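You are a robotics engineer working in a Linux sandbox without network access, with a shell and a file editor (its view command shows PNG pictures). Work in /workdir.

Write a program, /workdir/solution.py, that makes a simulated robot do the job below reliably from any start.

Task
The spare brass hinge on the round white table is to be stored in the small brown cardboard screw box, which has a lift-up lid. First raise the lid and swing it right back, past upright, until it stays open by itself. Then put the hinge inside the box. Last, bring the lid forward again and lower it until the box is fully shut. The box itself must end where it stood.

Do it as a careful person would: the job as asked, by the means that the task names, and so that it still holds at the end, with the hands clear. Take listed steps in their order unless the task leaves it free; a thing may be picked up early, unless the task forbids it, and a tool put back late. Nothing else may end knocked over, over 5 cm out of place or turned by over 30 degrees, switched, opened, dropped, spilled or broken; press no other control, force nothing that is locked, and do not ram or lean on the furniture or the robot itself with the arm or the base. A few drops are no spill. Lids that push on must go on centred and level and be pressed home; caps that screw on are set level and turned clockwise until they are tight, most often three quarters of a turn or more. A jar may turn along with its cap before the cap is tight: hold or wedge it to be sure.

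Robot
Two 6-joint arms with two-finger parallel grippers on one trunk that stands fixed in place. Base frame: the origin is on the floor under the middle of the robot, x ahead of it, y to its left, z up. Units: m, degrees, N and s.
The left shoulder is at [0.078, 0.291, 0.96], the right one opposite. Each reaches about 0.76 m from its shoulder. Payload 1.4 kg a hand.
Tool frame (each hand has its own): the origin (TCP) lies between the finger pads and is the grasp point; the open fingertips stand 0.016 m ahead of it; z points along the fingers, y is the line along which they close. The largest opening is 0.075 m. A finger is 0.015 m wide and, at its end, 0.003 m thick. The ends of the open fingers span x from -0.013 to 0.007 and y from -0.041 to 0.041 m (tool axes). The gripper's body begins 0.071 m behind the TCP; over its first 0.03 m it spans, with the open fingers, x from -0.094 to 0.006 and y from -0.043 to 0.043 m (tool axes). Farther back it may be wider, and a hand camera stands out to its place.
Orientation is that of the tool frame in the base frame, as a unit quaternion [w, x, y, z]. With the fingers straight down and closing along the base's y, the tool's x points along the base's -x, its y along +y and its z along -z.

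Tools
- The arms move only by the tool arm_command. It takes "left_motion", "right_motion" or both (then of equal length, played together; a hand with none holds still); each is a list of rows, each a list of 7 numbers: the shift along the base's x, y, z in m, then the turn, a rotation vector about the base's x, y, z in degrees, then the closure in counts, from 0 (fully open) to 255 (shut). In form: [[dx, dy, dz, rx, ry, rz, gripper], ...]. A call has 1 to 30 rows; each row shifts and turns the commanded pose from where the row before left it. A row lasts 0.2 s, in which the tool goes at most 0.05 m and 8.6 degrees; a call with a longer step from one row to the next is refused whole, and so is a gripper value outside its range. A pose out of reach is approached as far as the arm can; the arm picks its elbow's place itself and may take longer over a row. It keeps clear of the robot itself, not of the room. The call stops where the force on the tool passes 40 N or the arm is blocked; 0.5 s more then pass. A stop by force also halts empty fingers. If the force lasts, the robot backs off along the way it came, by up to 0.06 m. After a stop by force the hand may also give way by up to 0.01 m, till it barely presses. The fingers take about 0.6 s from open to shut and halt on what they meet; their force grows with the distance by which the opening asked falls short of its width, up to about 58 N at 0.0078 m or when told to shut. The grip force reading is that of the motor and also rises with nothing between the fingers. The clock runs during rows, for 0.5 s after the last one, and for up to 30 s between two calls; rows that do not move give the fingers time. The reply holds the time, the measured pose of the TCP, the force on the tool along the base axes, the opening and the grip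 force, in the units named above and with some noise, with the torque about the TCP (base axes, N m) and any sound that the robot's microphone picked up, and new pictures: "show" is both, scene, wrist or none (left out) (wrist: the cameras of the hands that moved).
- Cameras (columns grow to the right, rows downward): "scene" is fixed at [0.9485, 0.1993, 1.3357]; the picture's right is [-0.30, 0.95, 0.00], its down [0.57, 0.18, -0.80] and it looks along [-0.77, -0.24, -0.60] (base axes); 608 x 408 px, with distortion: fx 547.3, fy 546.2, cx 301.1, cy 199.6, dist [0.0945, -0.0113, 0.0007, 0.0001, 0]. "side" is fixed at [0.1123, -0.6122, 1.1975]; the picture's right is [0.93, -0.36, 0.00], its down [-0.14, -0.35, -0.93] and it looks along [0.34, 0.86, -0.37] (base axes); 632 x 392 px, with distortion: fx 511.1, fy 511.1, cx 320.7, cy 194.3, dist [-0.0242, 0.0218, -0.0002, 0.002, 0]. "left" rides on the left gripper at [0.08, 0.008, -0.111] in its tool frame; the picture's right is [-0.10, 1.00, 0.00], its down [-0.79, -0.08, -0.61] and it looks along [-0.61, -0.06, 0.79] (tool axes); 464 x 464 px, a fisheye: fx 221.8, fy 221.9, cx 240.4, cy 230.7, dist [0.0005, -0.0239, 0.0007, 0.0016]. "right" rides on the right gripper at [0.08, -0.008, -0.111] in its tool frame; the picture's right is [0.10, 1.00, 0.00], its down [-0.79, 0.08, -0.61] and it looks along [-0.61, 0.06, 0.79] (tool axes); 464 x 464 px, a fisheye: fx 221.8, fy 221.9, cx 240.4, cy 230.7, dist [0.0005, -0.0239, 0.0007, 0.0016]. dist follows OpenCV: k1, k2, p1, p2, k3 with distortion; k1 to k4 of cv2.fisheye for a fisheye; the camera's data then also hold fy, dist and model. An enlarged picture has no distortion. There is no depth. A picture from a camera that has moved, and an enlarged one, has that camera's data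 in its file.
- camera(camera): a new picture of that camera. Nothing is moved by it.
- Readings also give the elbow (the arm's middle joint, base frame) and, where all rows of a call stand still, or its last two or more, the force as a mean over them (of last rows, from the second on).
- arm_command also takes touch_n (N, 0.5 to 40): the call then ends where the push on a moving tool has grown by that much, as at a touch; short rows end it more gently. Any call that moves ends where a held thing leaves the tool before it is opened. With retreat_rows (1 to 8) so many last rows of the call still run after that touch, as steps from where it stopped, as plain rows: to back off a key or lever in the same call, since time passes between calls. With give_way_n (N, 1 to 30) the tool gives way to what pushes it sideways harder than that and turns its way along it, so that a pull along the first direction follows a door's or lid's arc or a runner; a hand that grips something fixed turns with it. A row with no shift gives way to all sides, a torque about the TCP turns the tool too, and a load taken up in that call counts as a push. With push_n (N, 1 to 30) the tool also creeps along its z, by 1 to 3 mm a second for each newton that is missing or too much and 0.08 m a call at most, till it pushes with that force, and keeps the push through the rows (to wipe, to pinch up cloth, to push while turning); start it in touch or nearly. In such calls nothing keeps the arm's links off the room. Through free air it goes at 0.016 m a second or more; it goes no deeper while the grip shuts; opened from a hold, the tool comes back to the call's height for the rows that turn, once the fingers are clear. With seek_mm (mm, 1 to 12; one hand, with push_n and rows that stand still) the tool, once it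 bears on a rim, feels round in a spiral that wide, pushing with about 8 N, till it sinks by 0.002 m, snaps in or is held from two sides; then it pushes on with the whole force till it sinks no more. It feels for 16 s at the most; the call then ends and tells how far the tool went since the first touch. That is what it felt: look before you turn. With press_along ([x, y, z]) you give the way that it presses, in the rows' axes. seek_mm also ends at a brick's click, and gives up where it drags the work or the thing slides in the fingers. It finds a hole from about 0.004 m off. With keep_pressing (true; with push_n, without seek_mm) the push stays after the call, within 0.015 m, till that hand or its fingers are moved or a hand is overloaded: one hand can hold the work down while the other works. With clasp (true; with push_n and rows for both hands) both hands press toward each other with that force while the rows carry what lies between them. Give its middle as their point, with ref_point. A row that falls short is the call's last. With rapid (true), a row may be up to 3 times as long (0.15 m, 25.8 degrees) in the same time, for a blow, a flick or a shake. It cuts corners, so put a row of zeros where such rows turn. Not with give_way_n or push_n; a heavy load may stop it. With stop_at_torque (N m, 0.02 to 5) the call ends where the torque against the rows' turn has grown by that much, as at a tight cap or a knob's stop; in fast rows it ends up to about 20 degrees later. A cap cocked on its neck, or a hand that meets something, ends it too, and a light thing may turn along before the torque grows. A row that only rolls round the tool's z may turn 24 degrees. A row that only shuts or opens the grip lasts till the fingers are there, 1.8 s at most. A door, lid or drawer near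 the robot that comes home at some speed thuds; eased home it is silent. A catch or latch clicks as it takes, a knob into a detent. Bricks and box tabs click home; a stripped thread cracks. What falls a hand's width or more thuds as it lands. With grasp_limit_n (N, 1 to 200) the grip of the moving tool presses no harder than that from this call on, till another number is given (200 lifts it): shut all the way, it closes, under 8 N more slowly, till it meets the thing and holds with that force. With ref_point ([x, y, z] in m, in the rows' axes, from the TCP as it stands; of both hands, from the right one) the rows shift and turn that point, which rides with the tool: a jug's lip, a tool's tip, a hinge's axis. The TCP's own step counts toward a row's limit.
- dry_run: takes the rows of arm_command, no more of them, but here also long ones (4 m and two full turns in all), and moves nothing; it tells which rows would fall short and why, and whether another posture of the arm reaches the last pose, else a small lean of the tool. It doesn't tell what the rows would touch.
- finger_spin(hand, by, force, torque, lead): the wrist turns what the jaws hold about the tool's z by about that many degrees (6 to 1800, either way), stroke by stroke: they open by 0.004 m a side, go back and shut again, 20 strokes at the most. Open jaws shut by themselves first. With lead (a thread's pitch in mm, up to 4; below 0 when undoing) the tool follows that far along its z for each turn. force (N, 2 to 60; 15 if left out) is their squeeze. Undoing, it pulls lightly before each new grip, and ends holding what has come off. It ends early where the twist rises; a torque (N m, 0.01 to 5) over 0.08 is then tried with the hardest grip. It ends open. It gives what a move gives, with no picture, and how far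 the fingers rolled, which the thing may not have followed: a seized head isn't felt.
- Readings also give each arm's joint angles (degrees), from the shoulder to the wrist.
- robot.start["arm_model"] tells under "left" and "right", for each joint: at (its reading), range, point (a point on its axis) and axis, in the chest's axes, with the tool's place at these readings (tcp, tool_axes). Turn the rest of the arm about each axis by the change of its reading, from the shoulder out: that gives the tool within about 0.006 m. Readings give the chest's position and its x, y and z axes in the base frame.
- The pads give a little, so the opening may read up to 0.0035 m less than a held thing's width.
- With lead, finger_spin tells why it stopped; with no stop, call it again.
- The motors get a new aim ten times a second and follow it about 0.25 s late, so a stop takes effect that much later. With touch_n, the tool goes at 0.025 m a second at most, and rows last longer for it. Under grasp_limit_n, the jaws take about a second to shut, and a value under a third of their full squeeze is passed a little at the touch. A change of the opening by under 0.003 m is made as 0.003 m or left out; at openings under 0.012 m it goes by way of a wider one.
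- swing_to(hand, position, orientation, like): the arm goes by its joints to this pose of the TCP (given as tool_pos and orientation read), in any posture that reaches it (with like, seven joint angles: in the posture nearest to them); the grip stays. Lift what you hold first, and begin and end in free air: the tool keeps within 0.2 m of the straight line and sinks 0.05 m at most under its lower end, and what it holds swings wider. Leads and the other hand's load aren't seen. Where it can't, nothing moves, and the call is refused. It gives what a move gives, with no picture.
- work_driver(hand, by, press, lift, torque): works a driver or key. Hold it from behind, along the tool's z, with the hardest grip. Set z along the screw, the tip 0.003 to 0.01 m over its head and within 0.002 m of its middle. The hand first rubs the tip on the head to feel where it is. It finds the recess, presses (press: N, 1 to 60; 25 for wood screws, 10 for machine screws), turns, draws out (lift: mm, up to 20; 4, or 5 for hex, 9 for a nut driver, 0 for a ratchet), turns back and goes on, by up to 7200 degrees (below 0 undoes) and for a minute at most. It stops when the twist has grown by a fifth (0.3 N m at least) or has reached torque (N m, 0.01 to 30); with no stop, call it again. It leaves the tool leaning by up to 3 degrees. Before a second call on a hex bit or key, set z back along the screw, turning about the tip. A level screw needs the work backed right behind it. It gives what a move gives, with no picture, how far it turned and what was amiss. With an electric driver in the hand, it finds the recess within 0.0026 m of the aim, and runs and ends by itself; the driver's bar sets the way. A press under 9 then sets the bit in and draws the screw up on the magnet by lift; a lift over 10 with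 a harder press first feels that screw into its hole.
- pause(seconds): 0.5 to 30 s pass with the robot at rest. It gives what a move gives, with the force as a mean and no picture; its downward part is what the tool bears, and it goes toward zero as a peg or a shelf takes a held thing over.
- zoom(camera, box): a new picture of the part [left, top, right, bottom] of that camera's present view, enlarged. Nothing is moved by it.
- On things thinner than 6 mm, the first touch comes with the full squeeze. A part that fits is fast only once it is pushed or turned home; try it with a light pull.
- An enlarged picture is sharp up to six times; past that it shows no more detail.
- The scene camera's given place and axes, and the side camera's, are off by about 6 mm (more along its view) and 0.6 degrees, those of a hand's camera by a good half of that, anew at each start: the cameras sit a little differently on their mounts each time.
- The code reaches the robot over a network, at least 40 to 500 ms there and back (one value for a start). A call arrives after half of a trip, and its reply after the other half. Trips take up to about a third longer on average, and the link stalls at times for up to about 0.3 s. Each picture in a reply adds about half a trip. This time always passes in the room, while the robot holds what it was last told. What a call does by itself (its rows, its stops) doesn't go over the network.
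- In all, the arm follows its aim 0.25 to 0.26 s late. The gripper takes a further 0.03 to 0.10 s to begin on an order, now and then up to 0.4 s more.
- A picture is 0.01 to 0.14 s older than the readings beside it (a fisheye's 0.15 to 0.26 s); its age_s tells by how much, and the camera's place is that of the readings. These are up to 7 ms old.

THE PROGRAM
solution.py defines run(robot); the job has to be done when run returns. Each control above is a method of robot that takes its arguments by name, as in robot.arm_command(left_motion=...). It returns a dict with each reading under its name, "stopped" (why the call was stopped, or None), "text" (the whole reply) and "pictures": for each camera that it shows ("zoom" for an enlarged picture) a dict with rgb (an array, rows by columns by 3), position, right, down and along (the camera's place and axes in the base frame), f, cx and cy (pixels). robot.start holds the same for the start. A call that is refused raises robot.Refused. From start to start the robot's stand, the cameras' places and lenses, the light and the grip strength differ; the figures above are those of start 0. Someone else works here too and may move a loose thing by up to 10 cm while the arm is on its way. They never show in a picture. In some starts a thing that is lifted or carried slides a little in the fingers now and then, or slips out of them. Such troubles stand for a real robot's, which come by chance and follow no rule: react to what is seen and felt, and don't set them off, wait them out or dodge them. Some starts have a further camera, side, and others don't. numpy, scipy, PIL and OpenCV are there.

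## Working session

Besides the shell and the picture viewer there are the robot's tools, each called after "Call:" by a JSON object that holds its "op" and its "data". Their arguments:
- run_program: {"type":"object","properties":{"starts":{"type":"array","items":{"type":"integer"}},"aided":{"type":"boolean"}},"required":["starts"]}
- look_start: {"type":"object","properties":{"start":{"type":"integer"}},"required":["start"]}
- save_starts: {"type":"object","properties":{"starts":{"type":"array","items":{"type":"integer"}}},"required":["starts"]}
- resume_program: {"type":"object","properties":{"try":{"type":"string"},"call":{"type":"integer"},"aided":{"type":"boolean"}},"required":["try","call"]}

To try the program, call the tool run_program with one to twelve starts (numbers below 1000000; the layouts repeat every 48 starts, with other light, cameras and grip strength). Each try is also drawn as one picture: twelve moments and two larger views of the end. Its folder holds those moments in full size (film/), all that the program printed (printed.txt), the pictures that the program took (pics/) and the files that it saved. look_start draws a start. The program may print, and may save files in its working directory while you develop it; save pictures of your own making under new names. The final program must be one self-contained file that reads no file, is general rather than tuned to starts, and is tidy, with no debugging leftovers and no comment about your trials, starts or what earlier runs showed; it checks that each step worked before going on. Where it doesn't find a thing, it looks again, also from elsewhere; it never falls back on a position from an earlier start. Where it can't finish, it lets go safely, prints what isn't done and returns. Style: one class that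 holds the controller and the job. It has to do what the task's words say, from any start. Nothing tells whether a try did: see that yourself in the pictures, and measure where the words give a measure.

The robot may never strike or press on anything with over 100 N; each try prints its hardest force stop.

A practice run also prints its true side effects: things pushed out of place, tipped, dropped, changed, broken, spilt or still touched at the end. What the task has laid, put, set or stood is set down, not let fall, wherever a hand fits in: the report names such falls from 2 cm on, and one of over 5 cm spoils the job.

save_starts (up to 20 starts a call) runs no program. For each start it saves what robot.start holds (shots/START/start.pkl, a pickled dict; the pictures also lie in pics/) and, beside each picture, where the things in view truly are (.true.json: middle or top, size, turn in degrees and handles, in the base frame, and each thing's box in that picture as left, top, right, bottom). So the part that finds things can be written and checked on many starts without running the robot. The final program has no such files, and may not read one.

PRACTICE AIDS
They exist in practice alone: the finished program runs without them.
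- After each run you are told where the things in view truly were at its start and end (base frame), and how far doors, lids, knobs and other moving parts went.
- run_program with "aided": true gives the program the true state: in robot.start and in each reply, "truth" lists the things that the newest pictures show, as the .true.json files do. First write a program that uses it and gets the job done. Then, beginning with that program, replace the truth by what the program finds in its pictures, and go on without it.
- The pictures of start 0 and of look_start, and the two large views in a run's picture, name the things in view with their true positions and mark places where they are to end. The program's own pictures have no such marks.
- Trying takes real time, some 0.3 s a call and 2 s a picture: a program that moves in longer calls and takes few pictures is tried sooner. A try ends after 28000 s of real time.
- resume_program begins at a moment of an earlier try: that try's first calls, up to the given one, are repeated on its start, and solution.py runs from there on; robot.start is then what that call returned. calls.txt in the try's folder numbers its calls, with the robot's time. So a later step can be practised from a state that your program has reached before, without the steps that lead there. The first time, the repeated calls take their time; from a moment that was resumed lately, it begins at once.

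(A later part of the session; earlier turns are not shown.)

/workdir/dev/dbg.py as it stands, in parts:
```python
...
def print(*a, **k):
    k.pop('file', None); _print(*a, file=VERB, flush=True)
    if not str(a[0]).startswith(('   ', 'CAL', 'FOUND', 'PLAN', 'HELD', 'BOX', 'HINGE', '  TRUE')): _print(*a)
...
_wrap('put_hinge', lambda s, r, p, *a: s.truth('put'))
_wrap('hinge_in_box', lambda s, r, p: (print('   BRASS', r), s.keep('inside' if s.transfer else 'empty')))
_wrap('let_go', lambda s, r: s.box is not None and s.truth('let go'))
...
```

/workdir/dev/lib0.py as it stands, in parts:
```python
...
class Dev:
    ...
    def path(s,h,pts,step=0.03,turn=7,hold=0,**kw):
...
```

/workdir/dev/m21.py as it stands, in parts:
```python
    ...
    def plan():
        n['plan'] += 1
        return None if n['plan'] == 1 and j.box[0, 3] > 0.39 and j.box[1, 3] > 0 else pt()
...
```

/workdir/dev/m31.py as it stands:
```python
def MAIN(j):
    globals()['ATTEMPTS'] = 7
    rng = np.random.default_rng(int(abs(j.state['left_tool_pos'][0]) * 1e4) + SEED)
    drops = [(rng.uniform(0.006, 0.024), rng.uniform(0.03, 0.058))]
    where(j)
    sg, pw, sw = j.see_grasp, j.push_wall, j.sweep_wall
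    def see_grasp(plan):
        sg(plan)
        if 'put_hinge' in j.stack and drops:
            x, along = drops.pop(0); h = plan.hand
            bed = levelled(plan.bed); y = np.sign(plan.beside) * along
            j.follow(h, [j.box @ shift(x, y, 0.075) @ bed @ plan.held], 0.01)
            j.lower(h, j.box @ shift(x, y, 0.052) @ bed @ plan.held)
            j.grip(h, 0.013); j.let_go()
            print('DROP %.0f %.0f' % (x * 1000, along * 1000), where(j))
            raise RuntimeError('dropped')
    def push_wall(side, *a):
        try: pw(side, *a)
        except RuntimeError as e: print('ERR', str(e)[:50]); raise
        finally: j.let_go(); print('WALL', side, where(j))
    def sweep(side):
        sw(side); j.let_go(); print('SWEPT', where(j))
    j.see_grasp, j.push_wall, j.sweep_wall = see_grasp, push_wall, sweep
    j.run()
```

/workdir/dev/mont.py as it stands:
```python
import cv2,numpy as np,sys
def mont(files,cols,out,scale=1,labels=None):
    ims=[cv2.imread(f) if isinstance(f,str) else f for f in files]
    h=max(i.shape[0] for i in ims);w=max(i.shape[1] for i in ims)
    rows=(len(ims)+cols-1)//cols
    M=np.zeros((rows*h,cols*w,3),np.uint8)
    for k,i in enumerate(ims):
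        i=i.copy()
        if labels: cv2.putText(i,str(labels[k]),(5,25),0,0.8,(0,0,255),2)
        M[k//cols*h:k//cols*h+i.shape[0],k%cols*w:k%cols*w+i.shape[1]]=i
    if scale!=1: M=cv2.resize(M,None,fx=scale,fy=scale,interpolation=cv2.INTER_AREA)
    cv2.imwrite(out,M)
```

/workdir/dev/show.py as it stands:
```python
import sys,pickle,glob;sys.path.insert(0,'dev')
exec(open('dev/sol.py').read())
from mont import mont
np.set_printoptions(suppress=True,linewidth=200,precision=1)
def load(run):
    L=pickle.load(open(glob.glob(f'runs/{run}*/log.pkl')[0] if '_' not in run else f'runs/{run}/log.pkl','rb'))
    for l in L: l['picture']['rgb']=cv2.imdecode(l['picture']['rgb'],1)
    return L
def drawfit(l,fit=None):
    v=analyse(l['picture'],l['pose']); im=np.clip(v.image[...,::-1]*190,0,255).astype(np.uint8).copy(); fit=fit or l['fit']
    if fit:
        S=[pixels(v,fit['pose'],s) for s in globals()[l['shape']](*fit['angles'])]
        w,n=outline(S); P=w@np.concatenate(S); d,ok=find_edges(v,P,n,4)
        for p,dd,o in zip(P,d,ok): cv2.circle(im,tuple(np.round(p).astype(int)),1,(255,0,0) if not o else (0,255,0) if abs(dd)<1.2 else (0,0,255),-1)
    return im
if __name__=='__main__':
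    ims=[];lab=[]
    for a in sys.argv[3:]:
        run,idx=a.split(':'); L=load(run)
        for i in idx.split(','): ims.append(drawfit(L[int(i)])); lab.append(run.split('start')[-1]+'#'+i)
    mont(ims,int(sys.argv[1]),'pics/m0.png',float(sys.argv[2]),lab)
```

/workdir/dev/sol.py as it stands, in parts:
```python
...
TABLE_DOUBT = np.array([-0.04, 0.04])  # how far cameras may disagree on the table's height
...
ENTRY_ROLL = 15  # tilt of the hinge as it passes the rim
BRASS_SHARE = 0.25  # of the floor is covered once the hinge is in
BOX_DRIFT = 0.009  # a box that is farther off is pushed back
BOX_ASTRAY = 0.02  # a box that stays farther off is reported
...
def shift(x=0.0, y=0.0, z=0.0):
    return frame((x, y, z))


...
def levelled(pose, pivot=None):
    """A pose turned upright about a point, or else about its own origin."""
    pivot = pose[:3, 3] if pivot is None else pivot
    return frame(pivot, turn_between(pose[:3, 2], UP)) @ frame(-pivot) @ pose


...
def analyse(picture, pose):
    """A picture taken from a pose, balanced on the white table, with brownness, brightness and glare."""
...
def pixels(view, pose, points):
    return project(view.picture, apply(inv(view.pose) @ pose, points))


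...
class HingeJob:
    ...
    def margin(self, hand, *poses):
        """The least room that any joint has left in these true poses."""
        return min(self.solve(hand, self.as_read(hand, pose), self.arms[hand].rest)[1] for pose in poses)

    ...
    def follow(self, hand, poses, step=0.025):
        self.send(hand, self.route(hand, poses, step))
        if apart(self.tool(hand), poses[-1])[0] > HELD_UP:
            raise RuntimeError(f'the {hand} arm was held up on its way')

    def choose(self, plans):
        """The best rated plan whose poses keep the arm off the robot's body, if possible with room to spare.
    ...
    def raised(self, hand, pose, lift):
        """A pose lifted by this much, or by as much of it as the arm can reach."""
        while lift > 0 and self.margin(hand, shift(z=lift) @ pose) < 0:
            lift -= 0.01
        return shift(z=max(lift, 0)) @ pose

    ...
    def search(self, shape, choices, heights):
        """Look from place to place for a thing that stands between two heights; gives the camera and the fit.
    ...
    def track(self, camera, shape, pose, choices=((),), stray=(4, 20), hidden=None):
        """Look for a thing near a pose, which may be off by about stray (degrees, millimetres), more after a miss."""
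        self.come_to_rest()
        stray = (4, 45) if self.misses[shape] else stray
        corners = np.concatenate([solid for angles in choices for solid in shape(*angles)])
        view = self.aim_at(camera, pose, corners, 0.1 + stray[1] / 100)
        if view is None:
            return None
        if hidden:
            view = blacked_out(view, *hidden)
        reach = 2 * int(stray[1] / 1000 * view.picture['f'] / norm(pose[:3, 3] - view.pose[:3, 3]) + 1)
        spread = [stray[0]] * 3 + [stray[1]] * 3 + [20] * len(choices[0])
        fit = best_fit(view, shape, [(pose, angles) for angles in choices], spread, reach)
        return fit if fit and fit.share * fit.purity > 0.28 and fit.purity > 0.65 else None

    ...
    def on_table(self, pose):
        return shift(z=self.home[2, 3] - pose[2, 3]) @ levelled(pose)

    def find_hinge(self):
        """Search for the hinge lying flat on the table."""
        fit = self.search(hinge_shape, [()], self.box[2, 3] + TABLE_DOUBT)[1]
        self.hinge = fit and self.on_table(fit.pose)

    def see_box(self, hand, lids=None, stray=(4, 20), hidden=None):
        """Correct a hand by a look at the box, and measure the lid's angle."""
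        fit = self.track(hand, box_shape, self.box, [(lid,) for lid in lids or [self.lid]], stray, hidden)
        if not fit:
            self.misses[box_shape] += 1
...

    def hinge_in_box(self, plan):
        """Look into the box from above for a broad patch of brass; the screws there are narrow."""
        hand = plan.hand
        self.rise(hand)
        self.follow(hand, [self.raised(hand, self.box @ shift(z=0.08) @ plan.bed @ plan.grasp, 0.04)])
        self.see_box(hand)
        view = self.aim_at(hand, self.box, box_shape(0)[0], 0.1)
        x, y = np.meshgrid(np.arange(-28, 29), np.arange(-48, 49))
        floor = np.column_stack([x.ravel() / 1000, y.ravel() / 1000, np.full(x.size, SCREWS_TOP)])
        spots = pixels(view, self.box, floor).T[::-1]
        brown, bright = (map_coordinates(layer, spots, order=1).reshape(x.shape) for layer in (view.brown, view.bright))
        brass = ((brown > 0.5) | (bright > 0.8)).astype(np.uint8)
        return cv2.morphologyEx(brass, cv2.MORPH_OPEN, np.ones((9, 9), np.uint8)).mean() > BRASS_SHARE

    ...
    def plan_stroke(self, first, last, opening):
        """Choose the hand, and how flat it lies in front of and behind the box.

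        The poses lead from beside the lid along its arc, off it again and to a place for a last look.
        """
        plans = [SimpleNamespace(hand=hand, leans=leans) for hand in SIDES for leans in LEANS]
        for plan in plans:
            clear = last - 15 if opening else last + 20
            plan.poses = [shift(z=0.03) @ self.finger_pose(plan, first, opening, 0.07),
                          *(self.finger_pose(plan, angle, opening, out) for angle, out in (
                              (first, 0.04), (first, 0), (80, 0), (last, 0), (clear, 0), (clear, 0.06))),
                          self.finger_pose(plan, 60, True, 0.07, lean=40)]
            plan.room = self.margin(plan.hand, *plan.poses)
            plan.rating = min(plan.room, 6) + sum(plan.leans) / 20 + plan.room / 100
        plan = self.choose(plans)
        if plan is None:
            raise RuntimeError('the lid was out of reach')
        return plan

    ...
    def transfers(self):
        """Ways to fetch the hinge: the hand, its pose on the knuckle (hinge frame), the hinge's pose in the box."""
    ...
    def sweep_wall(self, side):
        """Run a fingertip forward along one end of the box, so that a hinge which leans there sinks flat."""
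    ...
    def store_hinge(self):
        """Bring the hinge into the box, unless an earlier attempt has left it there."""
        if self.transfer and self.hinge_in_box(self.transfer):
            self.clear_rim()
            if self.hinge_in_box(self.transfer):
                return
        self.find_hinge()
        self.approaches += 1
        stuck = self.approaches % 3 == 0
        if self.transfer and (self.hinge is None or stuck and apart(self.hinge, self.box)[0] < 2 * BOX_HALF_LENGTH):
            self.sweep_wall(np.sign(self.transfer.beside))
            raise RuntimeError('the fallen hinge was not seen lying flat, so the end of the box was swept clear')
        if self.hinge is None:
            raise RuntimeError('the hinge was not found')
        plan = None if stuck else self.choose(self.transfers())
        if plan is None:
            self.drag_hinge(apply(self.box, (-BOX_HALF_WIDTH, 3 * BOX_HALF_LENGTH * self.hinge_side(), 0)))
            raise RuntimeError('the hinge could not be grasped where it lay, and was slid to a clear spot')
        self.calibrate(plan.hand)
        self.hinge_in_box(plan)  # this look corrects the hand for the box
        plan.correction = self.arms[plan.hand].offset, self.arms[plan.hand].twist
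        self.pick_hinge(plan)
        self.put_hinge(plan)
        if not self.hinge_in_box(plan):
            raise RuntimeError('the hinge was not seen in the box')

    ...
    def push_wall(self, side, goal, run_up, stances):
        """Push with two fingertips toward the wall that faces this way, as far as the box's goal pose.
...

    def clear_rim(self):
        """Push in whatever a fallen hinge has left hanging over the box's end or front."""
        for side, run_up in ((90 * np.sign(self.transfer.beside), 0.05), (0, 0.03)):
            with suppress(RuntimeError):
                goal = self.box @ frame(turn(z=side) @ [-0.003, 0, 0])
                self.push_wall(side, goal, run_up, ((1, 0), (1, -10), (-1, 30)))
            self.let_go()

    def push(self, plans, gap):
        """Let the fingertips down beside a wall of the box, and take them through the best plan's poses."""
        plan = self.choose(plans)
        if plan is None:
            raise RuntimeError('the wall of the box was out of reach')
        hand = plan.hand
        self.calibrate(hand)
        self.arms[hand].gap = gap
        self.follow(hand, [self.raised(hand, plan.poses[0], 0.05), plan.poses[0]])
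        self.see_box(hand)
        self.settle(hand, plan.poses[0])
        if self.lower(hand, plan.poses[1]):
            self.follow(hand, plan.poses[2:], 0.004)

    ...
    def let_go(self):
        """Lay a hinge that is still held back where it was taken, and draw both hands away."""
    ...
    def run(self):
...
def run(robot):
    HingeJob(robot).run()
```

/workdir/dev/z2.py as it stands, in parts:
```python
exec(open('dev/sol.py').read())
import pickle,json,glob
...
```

Call:
{"op": "run_program", "data": {"starts": [8,9,10,11], "aided": true}}

```text
start 8: the program ran to its end; ended at 417 s after 262 calls; force stops 0; side effects: none; picture: runs/056_start8/film.png
truly, at the start (base frame, m): screw box lid middle [0.458, 0.069, 0.771], turned to -0.0 degrees (shut 0.0, open 150.0); hinge middle [0.52, -0.076, 0.723], turned 90.0 degrees; brown screw box middle [0.46, 0.07, 0.745], turned 120.0 degrees; screw box flap middle [0.496, 0.091, 0.77], turned to 4.0 degrees (shut 90.0, open 0.0)
truly, at the end (base frame, m): screw box lid middle [0.458, 0.065, 0.771], turned to -0.0 degrees (shut 0.0, open 150.0); hinge middle [0.45, 0.059, 0.735], turned -149.0 degrees; brown screw box middle [0.461, 0.066, 0.745], turned 122.0 degrees; corner block middle [0.13, -0.645, 0.822], turned 98.0 degrees; long rail middle [0.565, -0.531, 0.83], turned 180.0 degrees; short rail middle [0.41, -0.65, 0.81], turned -179.0 degrees; long rail middle [0.58, -0.528, 0.81], turned -180.0 degrees; screw box flap middle [0.496, 0.088, 0.771], turned to 2.3 degrees (shut 90.0, open 0.0); corner block middle [0.055, -0.65, 0.822], turned 85.0 degrees
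truly, parts that move: screw box lid turns from 0 (shut) to 150 (open) degrees: -0 at the start, -0 to 149.7 on the way, -0 at the end; screw box flap turns from 90 (shut) to 0 (open) degrees: 4 at the start, 2 to 4 on the way, 2.3 at the end
LID 149.9
the hinge no longer lay where it had been seen.
a pose is beyond the reach of the right arm.
LID -0.6
The hinge is in the shut box.

start 9: the program ran to its end; ended at 434 s after 341 calls; force stops 0; side effects: none; picture: runs/056_start9/film.png
truly, at the start (base frame, m): screw box lid middle [0.372, -0.204, 0.771], turned to -0.0 degrees (shut 0.0, open 150.0); hinge middle [0.314, -0.351, 0.723], turned 45.0 degrees; brown screw box middle [0.375, -0.205, 0.745], turned 75.0 degrees; screw box flap middle [0.415, -0.216, 0.77], turned to 4.0 degrees (shut 90.0, open 0.0)
truly, at the end (base frame, m): screw box lid middle [0.375, -0.199, 0.775], turned to 6.5 degrees (shut 0.0, open 150.0); hinge middle [0.379, -0.24, 0.773], turned 166.0 degrees; brown screw box middle [0.377, -0.2, 0.745], turned 77.0 degrees; screw box flap middle [0.417, -0.209, 0.779], turned to 1.8 degrees (shut 90.0, open 0.0); wood screw middle [0.356, -0.224, 0.727], turned 77.0 degrees; wood screw middle [0.376, -0.227, 0.727], turned 78.0 degrees; wood screw middle [0.366, -0.227, 0.727], turned -105.0 degrees; wood screw middle [0.395, -0.233, 0.726], turned 76.0 degrees; wood screw middle [0.386, -0.229, 0.727], turned -105.0 degrees
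truly, parts that move: screw box lid turns from 0 (shut) to 150 (open) degrees: -0 at the start, -0 to 142.2 on the way, 6.5 at the end; screw box flap turns from 90 (shut) to 0 (open) degrees: 4 at the start, 1.2 to 4 on the way, 1.8 at the end
LID 143.1
the hinge no longer lay where it had been seen.
DROP 22 41 [ 11. -39.  53.] yaw -1 tilt 0 box off [-2. -1.]
ERR the box was not seen where it was expected
WALL -90.0 [ 11. -39.  53.] yaw -1 tilt 0 box off [-2. -1.]
ERR the box was not seen where it was expected
WALL 0 [ 11. -39.  53.] yaw -1 tilt 0 box off [-2. -1.]
the lid stood at 7 degrees.
the lid stood at 6 degrees.
the lid stood at 6 degrees.
the lid stood at 6 degrees.
the lid stood at 6 degrees.
the lid stood at 6 degrees.
the lid stood at 6 degrees.
Not done: shutting the lid, leaving the box where it stood

start 10: the program ran to its end; ended at 248 s after 200 calls; force stops 0; side effects: none; picture: runs/056_start10/film.png
truly, at the start (base frame, m): screw box lid middle [0.358, 0.019, 0.771], turned to -0.0 degrees (shut 0.0, open 150.0); hinge middle [0.42, -0.126, 0.723], turned 90.0 degrees; brown screw box middle [0.36, 0.02, 0.745], turned 120.0 degrees; screw box flap middle [0.396, 0.041, 0.77], turned to 4.0 degrees (shut 90.0, open 0.0); mud kitchen frame middle [0.676, 0.221, 0.72], turned 121.0 degrees
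truly, at the end (base frame, m): screw box lid middle [0.356, 0.018, 0.771], turned to -0.0 degrees (shut 0.0, open 150.0); hinge middle [0.355, -0.004, 0.743], turned -151.0 degrees; brown screw box middle [0.358, 0.019, 0.745], turned 120.0 degrees; long rail middle [0.465, -0.581, 0.83], turned 180.0 degrees; long rail middle [0.48, -0.578, 0.81], turned -180.0 degrees; short rail middle [0.31, -0.7, 0.81], turned -179.0 degrees; screw box flap middle [0.394, 0.04, 0.771], turned to 1.4 degrees (shut 90.0, open 0.0)
truly, parts that move: screw box lid turns from 0 (shut) to 150 (open) degrees: -0 at the start, -0 to 148.3 on the way, -0 at the end; screw box flap turns from 90 (shut) to 0 (open) degrees: 4 at the start, 0.3 to 4 on the way, 1.4 at the end
LID 149.6
DROP 10 35 [-15. -19.  23.] yaw 0 tilt 25 box off [-1. -0.]
ERR the box was not seen where it was expected
WALL -90.0 [-15. -19.  23.] yaw 0 tilt 25 box off [-1. -0.]
WALL 0 [-15. -19.  23.] yaw 0 tilt 25 box off [-1. -0.]
LID -0.5
The hinge is in the shut box.

start 11: the program ran to its end; ended at 383 s after 317 calls; force stops 0; side effects: none; picture: runs/056_start11/film.png
truly, at the start (base frame, m): screw box lid middle [0.408, 0.069, 0.771], turned to -0.0 degrees (shut 0.0, open 150.0); hinge middle [0.47, -0.076, 0.723], turned 90.0 degrees; brown screw box middle [0.41, 0.07, 0.745], turned 120.0 degrees; screw box flap middle [0.446, 0.091, 0.77], turned to 4.0 degrees (shut 90.0, open 0.0)
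truly, at the end (base frame, m): screw box lid middle [0.408, 0.064, 0.771], turned to -0.0 degrees (shut 0.0, open 150.0); hinge middle [0.422, 0.071, 0.735], turned 32.0 degrees; brown screw box middle [0.41, 0.065, 0.745], turned 122.0 degrees; long rail middle [0.515, -0.531, 0.83], turned 180.0 degrees; long rail middle [0.53, -0.528, 0.81], turned -180.0 degrees; short rail middle [0.36, -0.65, 0.81], turned -179.0 degrees; screw box flap middle [0.445, 0.087, 0.771], turned to 1.4 degrees (shut 90.0, open 0.0); corner block middle [0.08, -0.645, 0.822], turned 98.0 degrees; corner block middle [0.005, -0.65, 0.822], turned 85.0 degrees
truly, parts that move: screw box lid turns from 0 (shut) to 150 (open) degrees: -0 at the start, -0 to 148.8 on the way, -0 at the end; screw box flap turns from 90 (shut) to 0 (open) degrees: 4 at the start, 0.1 to 4 on the way, 1.4 at the end
LID 149.9
the right arm stopped: stopped in row 5 (right hand
a pose is beyond the reach of the right arm.
the hinge no longer lay where it had been seen.
LID -0.1
The hinge is in the shut box.
```

```bash
cd /workdir; for s in 8 9 11; do echo == $s; grep -E "FAIL (pick|put)|TRUE|HINGE|PLAN" runs/056_start$s/verbose.txt | sed -E 's/lid.*hinge/hinge/' | cut -c1-110 | uniq | head -12 | grep -v "hinge None"; done; for s in 9 10; do grep -B3 "FAIL push" runs/056_start$s/verbose.txt | grep -E "fit|go |PUSH" | cut -c1-80; grep PUSH runs/056_start$s/verbose.txt; done
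```

```text
== 8
  TRUE  hinge [[0.52, -0.076, 0.723], 90.0, 0]
  TRUE let go hinge [[0.52, -0.076, 0.723], 90.0, 0]
HINGE [0.523, -0.078, 0.725] yaw -0.5
PLAN ('right', '[-0.8  0.  18.7] [  0. -20.   0.]', array([-11.8, -11.8,  89.4]), 27)
   FAIL pick_hinge the hinge no longer lay where it had been seen
  TRUE let go hinge [[0.424, -0.094, 0.723], 150.0, 0]
HINGE [0.433, -0.096, 0.725] yaw 58.9
PLAN ('right', '[ 2.1  0.  18.6] [  0. -10.   0.]', array([-11.8, -11.8,  89.4]), 13)
  TRUE picked hinge [[0.418, -0.096, 0.758], 149.0, 1]
   FAIL put_hinge a pose is beyond the reach of the right arm
  TRUE let go hinge [[0.423, -0.094, 0.723], 149.0, 0]
HINGE [0.435, -0.097, 0.725] yaw 58.6
== 9
  TRUE  hinge [[0.314, -0.351, 0.723], 45.0, 0]
  TRUE let go hinge [[0.314, -0.351, 0.723], 45.0, 0]
HINGE [0.302, -0.357, 0.724] yaw 135.6
PLAN ('right', '[ 0.  0. 18.] [  0.   0. 180.]', array([ 11.8, -11.8, -89.4]), 35)
   FAIL pick_hinge the hinge no longer lay where it had been seen
  TRUE let go hinge [[0.405, -0.349, 0.723], 9.0, 0]
HINGE [0.386, -0.347, 0.724] yaw 98.8
PLAN ('right', '[ 0.  0. 18.] [  0.   0. 180.]', array([ 11.8, -11.8, -89.4]), 25)
  TRUE picked hinge [[0.4, -0.35, 0.76], 9.0, 1]
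  TRUE let go hinge [[0.374, -0.245, 0.773], 165.0, 0]
   FAIL put_hinge dropped
  TRUE let go hinge [[0.374, -0.245, 0.773], 165.0, 0]
== 11
  TRUE  hinge [[0.47, -0.076, 0.723], 90.0, 0]
  TRUE let go hinge [[0.47, -0.076, 0.723], 90.0, 0]
HINGE [0.468, -0.085, 0.708] yaw 0.6
PLAN ('right', '[ 0.  0. 18.] [0. 0. 0.]', array([-11.8, -11.8,  89.4]), 19)
  TRUE picked hinge [[0.469, -0.077, 0.758], 90.0, 1]
   FAIL put_hinge the right arm stopped: stopped in row 5 (right hand): the held thing left the tool; the comm
  TRUE let go hinge [[0.475, -0.075, 0.723], 88.0, 0]
HINGE [0.471, -0.085, 0.708] yaw -1.9
PLAN ('right', '[ 2.1  0.  18.6] [  0. -10.   0.]', array([-11.8, -11.8,  89.4]), 26)
  TRUE picked hinge [[0.47, -0.081, 0.756], 88.0, 1]
   FAIL put_hinge a pose is beyond the reach of the right arm
  TRUE let go hinge [[0.48, -0.073, 0.723], 87.0, 0]
   go r t=173 [   0.  -115.7  116. ] err [-1.7 -0.7 -0.9] [-0.1  0.3 -0.1] lag [
   fit#35 box n=100 share 0.23 purity 0.98 [149.4]
   go r t=189 [ 72.5   0.  116. ] err [-2.   1.5  2.8] [-0.1 -0.  -0.1] lag [-0.
   fit#36 box n=132 share 0.27 purity 0.99 [144.2]
    PUSH right [ -0.  -0. -90.] 19
    PUSH right [-0.  0.  0.] 28
    PUSH right [  0.   0. -90.] 26
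   go r t=140 [  -0.  -115.7  116. ] err [-0.3 -2.5 -1.1] [-0.1  0.2 -0. ] lag [
    PUSH right [  0.   0. -90.] 26
    PUSH left [ 0.  0. -0.] 27
```

```bash
cd /workdir; python - <<'E'
s=open('dev/sol.py').read()
def rep(a,b):
    global s
    assert s.count(a)==1,(s.count(a),a)
    s=s.replace(a,b)
rep("fit.share * fit.purity > 0.28 and fit.purity > 0.65","fit.share > 0.2 and fit.purity > (0.65 if fit.share > 0.35 else 0.95)")
rep("self.follow(hand, [self.raised(hand, plan.poses[0], 0.05), plan.poses[0]])","self.follow(hand, [self.raised(hand, plan.poses[0], 0.05)])")
rep("((1, 0), (1, -10), (-1, 30))","((-1, 30), (1, 0), (1, -10))")
open('dev/sol.py','w').write(s)
s=open('dev/m31.py').read()
rep("bed = levelled(plan.bed);","bed = levelled(plan.bed); bed = bed if j.margin(h, j.box @ shift(x, -along, 0.075) @ bed @ plan.held) > 0 else plan.bed;")
rep("(0.006, 0.024), rng.uniform(0.03, 0.058)","(0.018, 0.034), rng.uniform(0.035, 0.06)")
rep("    j.run()","""    tr = j.transfers
    j.transfers = lambda: (p for p in tr() if not drops or j.margin(p.hand, j.box @ shift(0.03, -0.05, 0.08) @ levelled(p.bed) @ p.grasp) > 4)
    j.run()""")
rep("= 7","= 5")
open('dev/m31.py','w').write(s)
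E
cat dev/sol.py dev/dbg.py dev/m29.py dev/m31.py > solution.py
```

```text
(no output)
```

Call:
{"op": "run_program", "data": {"starts": [12,13,14,15], "aided": true}}

```text
start 12: the program ran to its end; ended at 329 s after 304 calls; force stops 0; side effects: none; picture: runs/057_start12/film.png
truly, at the start (base frame, m): screw box lid middle [0.458, 0.069, 0.771], turned to -0.0 degrees (shut 0.0, open 150.0); hinge middle [0.52, -0.076, 0.723], turned 90.0 degrees; brown screw box middle [0.46, 0.07, 0.745], turned 120.0 degrees; screw box flap middle [0.496, 0.091, 0.77], turned to 4.0 degrees (shut 90.0, open 0.0)
truly, at the end (base frame, m): screw box lid middle [0.406, 0.037, 0.789], turned to 146.2 degrees (shut 0.0, open 150.0); hinge middle [0.539, -0.099, 0.723], turned 78.0 degrees; brown screw box middle [0.459, 0.069, 0.745], turned 121.0 degrees; corner block middle [0.13, -0.645, 0.822], turned 98.0 degrees; short rail middle [0.41, -0.65, 0.81], turned -179.0 degrees; long rail middle [0.565, -0.531, 0.83], turned 180.0 degrees; screw box flap middle [0.375, 0.019, 0.814], turned to 1.1 degrees (shut 90.0, open 0.0); long rail middle [0.58, -0.528, 0.81], turned -180.0 degrees; wood screw middle [0.423, 0.082, 0.727], turned -58.0 degrees; wood screw middle [0.441, 0.089, 0.727], turned -60.0 degrees; wood screw middle [0.458, 0.1, 0.727], turned -59.0 degrees; corner block middle [0.055, -0.65, 0.822], turned 85.0 degrees; wood screw middle [0.448, 0.097, 0.727], turned 122.0 degrees; wood screw middle [0.433, 0.084, 0.727], turned 121.0 degrees; wood screw middle [0.485, 0.055, 0.727], turned -61.0 degrees; wood screw middle [0.451, 0.034, 0.727], turned -61.0 degrees
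truly, parts that move: screw box lid turns from 0 (shut) to 150 (open) degrees: -0 at the start, -0 to 146.2 on the way, 146.2 at the end; screw box flap turns from 90 (shut) to 0 (open) degrees: 4 at the start, 1.1 to 4 on the way, 1.1 at the end
LID 146.5
the hinge could not be grasped where it lay, and wa
the hinge could not be grasped where it lay, and wa
the hinge could not be grasped where it lay, and wa
the hinge could not be grasped where it lay, and wa
the hinge could not be grasped where it lay, and wa
Not done: putting the hinge into the box, shutting the lid, leaving the box where it stood

start 13: the program ran to its end; ended at 403 s after 394 calls; force stops 0; side effects: none; picture: runs/057_start13/film.png
truly, at the start (base frame, m): screw box lid middle [0.372, -0.204, 0.771], turned to -0.0 degrees (shut 0.0, open 150.0); hinge middle [0.314, -0.351, 0.723], turned 45.0 degrees; brown screw box middle [0.375, -0.205, 0.745], turned 75.0 degrees; screw box flap middle [0.415, -0.216, 0.77], turned to 4.0 degrees (shut 90.0, open 0.0)
truly, at the end (base frame, m): screw box lid middle [0.313, -0.189, 0.79], turned to 144.5 degrees (shut 0.0, open 150.0); hinge middle [0.459, -0.272, 0.722], turned -22.0 degrees; brown screw box middle [0.373, -0.205, 0.745], turned 75.0 degrees; screw box flap middle [0.279, -0.18, 0.816], turned to 2.6 degrees (shut 90.0, open 0.0); wood screw middle [0.351, -0.228, 0.727], turned 76.0 degrees; wood screw middle [0.371, -0.232, 0.727], turned 76.0 degrees; wood screw middle [0.361, -0.232, 0.727], turned -107.0 degrees; wood screw middle [0.39, -0.239, 0.727], turned 74.0 degrees; wood screw middle [0.381, -0.233, 0.727], turned -106.0 degrees; wood screw middle [0.365, -0.176, 0.727], turned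 75.0 degrees; wood screw middle [0.386, -0.177, 0.727], turned 76.0 degrees; wood screw middle [0.404, -0.186, 0.727], turned 76.0 degrees; wood screw middle [0.375, -0.178, 0.727], turned -106.0 degrees; wood screw middle [0.394, -0.183, 0.727], turned -104.0 degrees
truly, parts that move: screw box lid turns from 0 (shut) to 150 (open) degrees: -0 at the start, -0 to 144.5 on the way, 144.5 at the end; screw box flap turns from 90 (shut) to 0 (open) degrees: 4 at the start, 2.6 to 4 on the way, 2.6 at the end
LID 144.0
the hinge no longer lay where it had been seen.
DROP 32 44 [ 91. -41.   2.] yaw -4 tilt 172 box off [-2. -1.]
the hand was empty.
the hand was empty.
the hand was empty.
Not done: putting the hinge into the box, shutting the lid, leaving the box where it stood

start 14: the program ran to its end; ended at 482 s after 435 calls; force stops 0; side effects: none; picture: runs/057_start14/film.png
truly, at the start (base frame, m): screw box lid middle [0.358, 0.019, 0.771], turned to -0.0 degrees (shut 0.0, open 150.0); hinge middle [0.42, -0.126, 0.723], turned 90.0 degrees; brown screw box middle [0.36, 0.02, 0.745], turned 120.0 degrees; screw box flap middle [0.396, 0.041, 0.77], turned to 4.0 degrees (shut 90.0, open 0.0)
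truly, at the end (base frame, m): screw box lid middle [0.304, -0.013, 0.788], turned to 148.0 degrees (shut 0.0, open 150.0); hinge middle [0.475, 0.015, 0.722], turned 21.0 degrees; brown screw box middle [0.358, 0.019, 0.745], turned 121.0 degrees; long rail middle [0.465, -0.581, 0.83], turned 180.0 degrees; long rail middle [0.48, -0.578, 0.81], turned -180.0 degrees; screw box flap middle [0.273, -0.033, 0.811], turned to 0.4 degrees (shut 90.0, open 0.0); short rail middle [0.31, -0.7, 0.81], turned -179.0 degrees; wood screw middle [0.357, 0.049, 0.727], turned -58.0 degrees; wood screw middle [0.34, 0.039, 0.727], turned -60.0 degrees; wood screw middle [0.321, 0.031, 0.727], turned -58.0 degrees; wood screw middle [0.347, 0.047, 0.727], turned 122.0 degrees; wood screw middle [0.332, 0.034, 0.727], turned 121.0 degrees; wood screw middle [0.36, -0.013, 0.727], turned 122.0 degrees; wood screw middle [0.35, -0.017, 0.727], turned -60.0 degrees; wood screw middle [0.369, -0.008, 0.727], turned -61.0 degrees; wood screw middle [0.376, -0.001, 0.727], turned 122.0 degrees
truly, parts that move: screw box lid turns from 0 (shut) to 150 (open) degrees: -0 at the start, -0 to 148 on the way, 148 at the end; screw box flap turns from 90 (shut) to 0 (open) degrees: 4 at the start, 0.3 to 4 on the way, 0.4 at the end
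the left arm stopped: out of reach.
LID 148.6
DROP 32 59 [ 95. -61.   2.] yaw 1 tilt 172 box off [-2.  0.]
the hand was empty.
the hand was empty.
the hand was empty.
the hand was empty.
Not done: putting the hinge into the box, shutting the lid, leaving the box where it stood

start 15: the program ran to its end; ended at 587 s after 465 calls; force stops 0; side effects: none; picture: runs/057_start15/film.png
truly, at the start (base frame, m): screw box lid middle [0.408, 0.069, 0.771], turned to -0.0 degrees (shut 0.0, open 150.0); hinge middle [0.47, -0.076, 0.723], turned 90.0 degrees; brown screw box middle [0.41, 0.07, 0.745], turned 120.0 degrees; screw box flap middle [0.446, 0.091, 0.77], turned to 4.0 degrees (shut 90.0, open 0.0)
truly, at the end (base frame, m): screw box lid middle [0.435, 0.049, 0.778], turned to 12.0 degrees (shut 0.0, open 150.0); hinge middle [0.46, 0.047, 0.756], turned 90.0 degrees; brown screw box middle [0.438, 0.051, 0.745], turned 119.0 degrees; long rail middle [0.515, -0.531, 0.83], turned 180.0 degrees; long rail middle [0.53, -0.528, 0.81], turned -180.0 degrees; short rail middle [0.36, -0.65, 0.81], turned -179.0 degrees; corner block middle [0.08, -0.645, 0.822], turned 98.0 degrees; screw box flap middle [0.473, 0.07, 0.787], turned to -0.0 degrees (shut 90.0, open 0.0); corner block middle [0.005, -0.65, 0.822], turned 85.0 degrees
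truly, parts that move: screw box lid turns from 0 (shut) to 150 (open) degrees: -0 at the start, -0 to 150 on the way, 12 at the end; screw box flap turns from 90 (shut) to 0 (open) degrees: 4 at the start, -0 to 4 on the way, -0 at the end
LID 151.2
DROP 26 38 [ 41. -39.  53.] yaw -1 tilt 0 box off [-1. -0.]
SWEPT [ 18. -15.  36.] yaw 60 tilt 53 box off [-4.  1.]
the fallen hinge was not seen lying flat, so the en
WALL -90.0 [ 17. -14.  36.] yaw 61 tilt 53 box off [-4.  1.]
WALL 0 [ 17. -14.  36.] yaw 60 tilt 53 box off [-4.  1.]
the lid stood at 12 degrees.
the lid stood at 12 degrees.
the lid stood at 12 degrees.
the lid stood at 12 degrees.
the lid stood at 12 degrees.
Not done: shutting the lid, leaving the box where it stood
```

```bash
cd /workdir; cat > dev/brass2.py <<'E'
import sys;sys.path.insert(0,'dev')
from show import *
import re
rows=[]
for f in sorted(glob.glob('runs/0[45]*/log.pkl')):
    if f<'runs/043': continue
    L=pickle.load(open(f,'rb')); txt=open(f.replace('log.pkl','verbose.txt')).read()
    for i,l in enumerate(L):
        if 'box' not in l: continue
        pre=txt[:txt.index('keep#%d\n'%i)]; m=re.search(r'BRASS (\w+)\s*$',pre)
        l['picture']['rgb']=cv2.imdecode(l['picture']['rgb'],1); v=analyse(l['picture'],l['pose'])
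        out=[]
        for z,tb,tl in((.012,.5,.8),(.05,.5,.8),(.05,.7,.85),(.05,.8,.9)):
            x,y=np.meshgrid(np.arange(-28,29),np.arange(-48,49))
            P=np.column_stack([x.ravel()/1000,y.ravel()/1000,np.full(x.size,z)]); sp=pixels(v,l['box'],P).T[::-1]
            br,bg=(map_coordinates(a,sp,order=1).reshape(x.shape) for a in(v.brown,v.bright))
            out.append(cv2.morphologyEx(((br>tb)|(bg>tl)).astype(np.uint8),cv2.MORPH_OPEN,np.ones((9,9),np.uint8)).mean())
        rows.append((f[5:-8],i,m and m[1],*np.round(out,2)))
E=[r for r in rows if r[2]=='False']; T=[r for r in rows if r[2]=='True']
print(len(E),len(T))
for k in(3,4,5,6):
    print(k,'empty top',[(r[0],r[1],float(r[k])) for r in sorted(E,key=lambda r:-r[k])[:5]]); print('  full low',[(r[0],r[1],float(r[k])) for r in sorted(T,key=lambda r:r[k])[:4]])
print([r for r in rows if r[0]=='057_start15'][1])
E
python dev/brass2.py
```

```text
135 35
3 empty top [('057_start15', 26, 0.14), ('057_start14', 93, 0.05), ('057_start14', 72, 0.03), ('044_start59', 110, 0.02), ('044_start8', 10, 0.02)]
  full low [('053_start5', 131, 0.38), ('056_start9', 34, 0.38), ('056_start9', 38, 0.38), ('053_start4', 122, 0.4)]
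4 empty top [('053_start7', 52, 0.38), ('053_start6', 43, 0.3), ('053_start7', 70, 0.3), ('049_start0', 72, 0.28), ('053_start7', 44, 0.26)]
  full low [('053_start5', 131, 0.19), ('053_start4', 122, 0.23), ('056_start9', 34, 0.31), ('056_start9', 38, 0.32)]
5 empty top [('057_start15', 26, 0.1), ('043_start12', 20, 0.0), ('043_start12', 33, 0.0), ('043_start14', 12, 0.0), ('043_start16', 30, 0.0)]
  full low [('053_start6', 83, 0.03), ('050_start1023', 50, 0.06), ('050_start59', 33, 0.08), ('055_start2019', 106, 0.08)]
6 empty top [('057_start15', 26, 0.08), ('043_start12', 20, 0.0), ('043_start12', 33, 0.0), ('043_start14', 12, 0.0), ('043_start16', 30, 0.0)]
  full low [('055_start2019', 106, 0.0), ('053_start5', 131, 0.02), ('053_start6', 83, 0.03), ('044_start41', 26, 0.05)]
('057_start15', 26, 'False', np.float64(0.14), np.float64(0.26), np.float64(0.1), np.float64(0.08))
```

```bash
cd /workdir; python - <<'E'
s=open('dev/sol.py').read()
def rep(a,b,n=1):
    global s
    assert s.count(a)==n,(s.count(a),a)
    s=s.replace(a,b)
rep("BRASS_SHARE = 0.25  # of the floor is covered once the hinge is in\n","BRASS_GLIMPSE, BRASS_SHARE = 0.07, 0.25  # of the floor is hidden by a hinge on the rim, and by one inside\n")
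rep('''    def hinge_in_box(self, plan):
        """Look into the box from above for a broad patch of brass; the screws there are narrow."""''','''    def brass_in_box(self, plan):
        """Look into the box: the share of its floor that broad patches of brass cover. The screws are narrow."""''')
rep(".mean() > BRASS_SHARE",".mean()")
rep("if self.transfer and self.hinge_in_box(self.transfer):","if self.transfer and self.brass_in_box(self.transfer) > BRASS_GLIMPSE:")
rep("if self.hinge_in_box(self.transfer):","if self.brass_in_box(self.transfer) > BRASS_SHARE:")
rep("self.hinge_in_box(plan)  #","self.brass_in_box(plan)  #")
rep("if not self.hinge_in_box(plan):","if self.brass_in_box(plan) < BRASS_SHARE:")
open('dev/sol.py','w').write(s)
s=open('dev/dbg.py').read()
rep("'hinge_in_box'","'brass_in_box'"); rep("print('   BRASS', r)","print('   BRASS', round(r, 2))")
open('dev/dbg.py','w').write(s)
s=open('dev/m31.py').read()
rep("(0.018, 0.034), rng.uniform(0.035, 0.06)","(0.007, 0.012), rng.uniform(0.044, 0.056)")
a=s.index("    tr = j.transfers"); s=s[:a]+"    j.run()\n"
rep("= 5","= 6")
open('dev/m31.py','w').write(s)
E
cat dev/sol.py dev/dbg.py dev/m29.py dev/m31.py > solution.py
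```

```text
(no output)
```

Call:
{"op": "run_program", "data": {"starts": [16,17,18,19], "aided": true}}

```text
start 16: the program ran to its end; ended at 519 s after 350 calls; force stops 0; side effects: none; picture: runs/058_start16/film.png
truly, at the start (base frame, m): screw box lid middle [0.458, 0.069, 0.771], turned to -0.0 degrees (shut 0.0, open 150.0); hinge middle [0.52, -0.076, 0.723], turned 90.0 degrees; brown screw box middle [0.46, 0.07, 0.745], turned 120.0 degrees; screw box flap middle [0.496, 0.091, 0.77], turned to 4.0 degrees (shut 90.0, open 0.0)
truly, at the end (base frame, m): screw box lid middle [0.458, 0.068, 0.771], turned to -0.0 degrees (shut 0.0, open 150.0); hinge middle [0.482, 0.06, 0.743], turned 30.0 degrees; brown screw box middle [0.46, 0.07, 0.745], turned 120.0 degrees; corner block middle [0.13, -0.645, 0.822], turned 98.0 degrees; short rail middle [0.41, -0.65, 0.81], turned -179.0 degrees; long rail middle [0.565, -0.531, 0.83], turned 180.0 degrees; long rail middle [0.58, -0.528, 0.81], turned -180.0 degrees; screw box flap middle [0.496, 0.091, 0.771], turned to 1.4 degrees (shut 90.0, open 0.0); corner block middle [0.055, -0.65, 0.822], turned 85.0 degrees
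truly, parts that move: screw box lid turns from 0 (shut) to 150 (open) degrees: -0 at the start, -0 to 148.5 on the way, -0 at the end; screw box flap turns from 90 (shut) to 0 (open) degrees: 4 at the start, 0.3 to 4 on the way, 1.4 at the end
LID 148.2
the hinge no longer lay where it had been seen.
the hinge could not be grasped where it lay, and wa
the hinge could not be grasped where it lay, and wa
DROP 9 46 [ 18. -44.  54.] yaw -1 tilt 4 box off [-1. -1.]
WALL -90.0 [ 13. -19.  23.] yaw 0 tilt 24 box off [1. 1.]
WALL 0 [ 13. -19.  23.] yaw 0 tilt 24 box off [1. 1.]
LID -0.2
The hinge is in the shut box.

start 17: the program ran to its end; ended at 372 s after 283 calls; force stops 0; side effects: none; picture: runs/058_start17/film.png
truly, at the start (base frame, m): screw box lid middle [0.372, -0.204, 0.771], turned to -0.0 degrees (shut 0.0, open 150.0); hinge middle [0.314, -0.351, 0.723], turned 45.0 degrees; brown screw box middle [0.375, -0.205, 0.745], turned 75.0 degrees; screw box flap middle [0.415, -0.216, 0.77], turned to 4.0 degrees (shut 90.0, open 0.0)
truly, at the end (base frame, m): screw box lid middle [0.374, -0.203, 0.772], turned to 1.1 degrees (shut 0.0, open 150.0); hinge middle [0.359, -0.219, 0.745], turned 164.0 degrees; brown screw box middle [0.377, -0.204, 0.745], turned 74.0 degrees; screw box flap middle [0.417, -0.215, 0.772], turned to 2.0 degrees (shut 90.0, open 0.0); wood screw middle [0.399, -0.183, 0.726], turned -105.0 degrees; wood screw middle [0.362, -0.163, 0.727], turned -105.0 degrees; wood screw middle [0.382, -0.169, 0.727], turned -107.0 degrees
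truly, parts that move: screw box lid turns from 0 (shut) to 150 (open) degrees: -0 at the start, -0 to 145.7 on the way, 1.1 at the end; screw box flap turns from 90 (shut) to 0 (open) degrees: 4 at the start, -0 to 4 on the way, 2 at the end
LID 146.7
the hinge no longer lay where it had been seen.
DROP 10 49 [ -3. -49.  53.] yaw 0 tilt 0 box off [-1.  1.]
WALL -90.0 [-12. -23.  30.] yaw 4 tilt 37 box off [-2.  3.]
WALL 0 [-12. -23.  30.] yaw 4 tilt 37 box off [-2.  3.]
the lid stood at 10 degrees.
LID 0.6
The hinge is in the shut box.

start 18: the program ran to its end; ended at 287 s after 249 calls; force stops 0; side effects: none; picture: runs/058_start18/film.png
truly, at the start (base frame, m): screw box lid middle [0.358, 0.019, 0.771], turned to -0.0 degrees (shut 0.0, open 150.0); hinge middle [0.42, -0.126, 0.723], turned 90.0 degrees; brown screw box middle [0.36, 0.02, 0.745], turned 120.0 degrees; screw box flap middle [0.396, 0.041, 0.77], turned to 4.0 degrees (shut 90.0, open 0.0); mud kitchen frame middle [0.676, 0.221, 0.72], turned 121.0 degrees
truly, at the end (base frame, m): screw box lid middle [0.355, 0.023, 0.771], turned to -0.0 degrees (shut 0.0, open 150.0); hinge middle [0.354, 0.0, 0.744], turned -150.0 degrees; brown screw box middle [0.357, 0.024, 0.745], turned 121.0 degrees; long rail middle [0.465, -0.581, 0.83], turned 180.0 degrees; long rail middle [0.48, -0.578, 0.81], turned -180.0 degrees; short rail middle [0.31, -0.7, 0.81], turned -179.0 degrees; screw box flap middle [0.392, 0.045, 0.771], turned to 1.5 degrees (shut 90.0, open 0.0)
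truly, parts that move: screw box lid turns from 0 (shut) to 150 (open) degrees: -0 at the start, -0 to 148.9 on the way, -0 at the end; screw box flap turns from 90 (shut) to 0 (open) degrees: 4 at the start, 0 to 4 on the way, 1.5 at the end
LID 150.3
DROP 9 47 [ -3. -48.  53.] yaw 1 tilt 0 box off [-1. -2.]
WALL -90.0 [-15. -19.  24.] yaw 0 tilt 26 box off [-1.  3.]
WALL 0 [-15. -19.  24.] yaw 0 tilt 26 box off [-1.  3.]
a pose is beyond the reach of the right arm.
LID -0.1
The hinge is in the shut box.

start 19: the program ran to its end; ended at 318 s after 262 calls; force stops 0; side effects: none; picture: runs/058_start19/film.png
truly, at the start (base frame, m): screw box lid middle [0.408, 0.069, 0.771], turned to -0.0 degrees (shut 0.0, open 150.0); hinge middle [0.47, -0.076, 0.723], turned 90.0 degrees; brown screw box middle [0.41, 0.07, 0.745], turned 120.0 degrees; screw box flap middle [0.446, 0.091, 0.77], turned to 4.0 degrees (shut 90.0, open 0.0); mud kitchen frame middle [0.726, 0.271, 0.72], turned 121.0 degrees
truly, at the end (base frame, m): screw box lid middle [0.407, 0.065, 0.771], turned to -0.0 degrees (shut 0.0, open 150.0); hinge middle [0.407, 0.042, 0.743], turned -148.0 degrees; brown screw box middle [0.409, 0.066, 0.745], turned 122.0 degrees; long rail middle [0.515, -0.531, 0.83], turned 180.0 degrees; long rail middle [0.53, -0.528, 0.81], turned -180.0 degrees; short rail middle [0.36, -0.65, 0.81], turned -179.0 degrees; screw box flap middle [0.444, 0.088, 0.771], turned to 1.4 degrees (shut 90.0, open 0.0); wood screw middle [0.387, 0.093, 0.727], turned -59.0 degrees; corner block middle [0.08, -0.645, 0.822], turned 98.0 degrees; corner block middle [0.005, -0.65, 0.822], turned 85.0 degrees
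truly, parts that move: screw box lid turns from 0 (shut) to 150 (open) degrees: -0 at the start, -0 to 145.4 on the way, -0 at the end; screw box flap turns from 90 (shut) to 0 (open) degrees: 4 at the start, 0 to 4 on the way, 1.4 at the end
LID 146.8
DROP 9 55 [ -9. -53.  53.] yaw -1 tilt 0 box off [-1. -0.]
WALL -90.0 [-15. -19.  23.] yaw -1 tilt 25 box off [-1.  1.]
WALL 0 [-15. -19.  23.] yaw -1 tilt 25 box off [-1.  1.]
the left arm stopped: out of reach.
LID -0.1
The hinge is in the shut box.
```

```bash
cd /workdir; python - <<'E'
s=open('dev/sol.py').read()
def rep(a,b,n=1):
    global s
    assert s.count(a)==n,(s.count(a),a)
    s=s.replace(a,b)
rep('''        """Search for the hinge lying flat on the table."""
        fit = self.search(hinge_shape, [()], self.box[2, 3] + TABLE_DOUBT)[1]
        self.hinge = fit and self.on_table(fit.pose)
''','''        fit = self.search(hinge_shape, [()], self.box[2, 3] + TABLE_DOUBT)[1]
        if not fit:
            if self.transfer:
                self.sweep_wall(np.sign(self.transfer.beside))
            raise RuntimeError('the hinge was not found lying flat')
        self.hinge = self.on_table(fit.pose)
''')
a=s.index("        stuck = self.approaches"); b=s.index("        if plan is None:\n            self.drag_hinge")
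s=s[:a]+"        plan = self.choose(self.transfers()) if self.approaches % 4 else None\n"+s[b:]
a=s.index("    def clear_rim(self):"); b=s.index("    def push(self, plans, gap):")
s=s[:a]+'''    def clear_rim(self, side):
        """Push in what a fallen hinge may have left hanging over this end of the box."""
        with suppress(RuntimeError):
            self.push_wall(90 * side, self.box @ shift(y=-0.003 * side), 0.05, ((-1, 30), (1, 0)))
        self.let_go()

'''+s[b:]
rep("self.clear_rim()","self.clear_rim(np.sign(self.transfer.beside))")
open('dev/sol.py','w').write(s)
import glob,re,numpy as np
P=[]
for f in glob.glob('runs/0[45]*/verbose.txt'):
    for m in re.finditer(r'share ([\d.]+) purity ([\d.]+) \[.*\]\n.*corr.*\nLID (-?[\d.]+)\n',open(f).read()):
        if float(m[3])<5: P.append((float(m[2]),float(m[1]),float(m[3]),f[5:-12]))
P.sort(); print(len(P),P[:6]); print(sorted(p[2] for p in P)[-6:])
E
for r in 058_start18 058_start19 057_start14; do echo == $r; grep -B4 -m1 -E "FAIL swing" runs/$r/verbose.txt | cut -c1-150 | grep -v -E "fit#|corr"; grep STROKE runs/$r/verbose.txt | tr '\n' ' '; done
```

```text
40 [(0.75, 0.59, -0.7, '053_start6'), (0.99, 0.99, -0.5, '043_start14'), (1.0, 0.97, -0.6, '056_start8'), (1.0, 0.97, -0.5, '053_start4'), (1.0, 0.97, -0.5, '056_start10'), (1.0, 0.97, -0.4, '040_start8')]
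[-0.1, -0.1, -0.1, -0.1, 0.1, 0.6]
== 058_start18
   go r t=256 [-93.6 -68.8 101.5] err [-3.5  1.6 -4.8] [0.1 0.2 0. ] lag [-0.3  0.1 -1.7  1.6 -0.2 -0.2] Fz -0.3 gap 0.0749
   go r t=258 [-96.1 -42.8  98.5] err [-2.7  1.5 -3.2] [0.  0.  0.2] lag [ 0.  -0.8 -0.3  0.4 -0.3  0.4] Fz -2.4 gap 0.0749
   go r t=268 [ 11.3 -43.5  90.2] err [-1.3  2.4  6.5] [ 0.7  0.2 -0. ] lag [ 0.   1.8 -1.6 -0.4  0.4  0. ] Fz 4.0 gap 0.0749
   go r t=268 [   8.7 -103.5  108.8] err [  1.3  62.4 -12. ] [ 0.7  0.2 -0. ] lag [ 0.   1.8 -1.6 -0.4  0.4  0. ] Fz 4.0 gap 0.0749
   FAIL swing_lid a pose is beyond the reach of the right arm
    STROKE left (62, 50) 10     STROKE right (70, 68) 9     STROKE left (62, 50) 6 == 058_start19
   go l t=267 [-95.6 108.5 131.6] err [-2.8  2.6 -3. ] [ 0.5  0.4 -0.3] lag [ 0.3  0.3  0.1 -0.5  0.5  0.3] Fz 2.8 gap 0.0751
   go l t=269 [-95.7  78.5 101.4] err [-0.1  9.8  6.4] [ 0.7  0.4 -0.2] lag [0. 0. 0. 0. 0. 0.] Fz 3.0 gap 0.0751
   FAIL swing_lid the left arm stopped: out of reach
    STROKE left (70, 68) 7     STROKE left (70, 62) 7     STROKE left (68, 55) 12 == 057_start14
   go l t=29 [48.6 69.9 78.7] err [ 2.1 -1.2 -0.2] [ 0.4 -0.2 -0. ] lag [ 0.2  1.4 -0.  -2.   0.1  0.9] Fz 1.6 gap 0.075
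   go l t=31 [48.6 44.9 78.7] err [ 1.3 -1.2 -0.1] [-0.2 -0.2 -0.1] lag [ 0.2  0.5 -0.   0.1  0.4  0.3] Fz 3.3 gap 0.075
   go l t=40 [-85.   39.1 137. ] err [-0.5  0.7 -3.3] [0.4 0.2 0.2] lag [ 0.  -0.2  0.3  0.3  0.   0.1] Fz 2.6 gap 0.075
   go l t=42 [-71.4 100.1 150.4] err [ -0.2 -20.8  -1. ] [ 0.2  0.1 -0.1] lag [0. 0. 0. 0. 0. 0.] Fz -3.8 gap 0.075
   FAIL swing_lid the left arm stopped: out of reach
    STROKE left (70, 62) 6     STROKE left (55, 42) 12 
```

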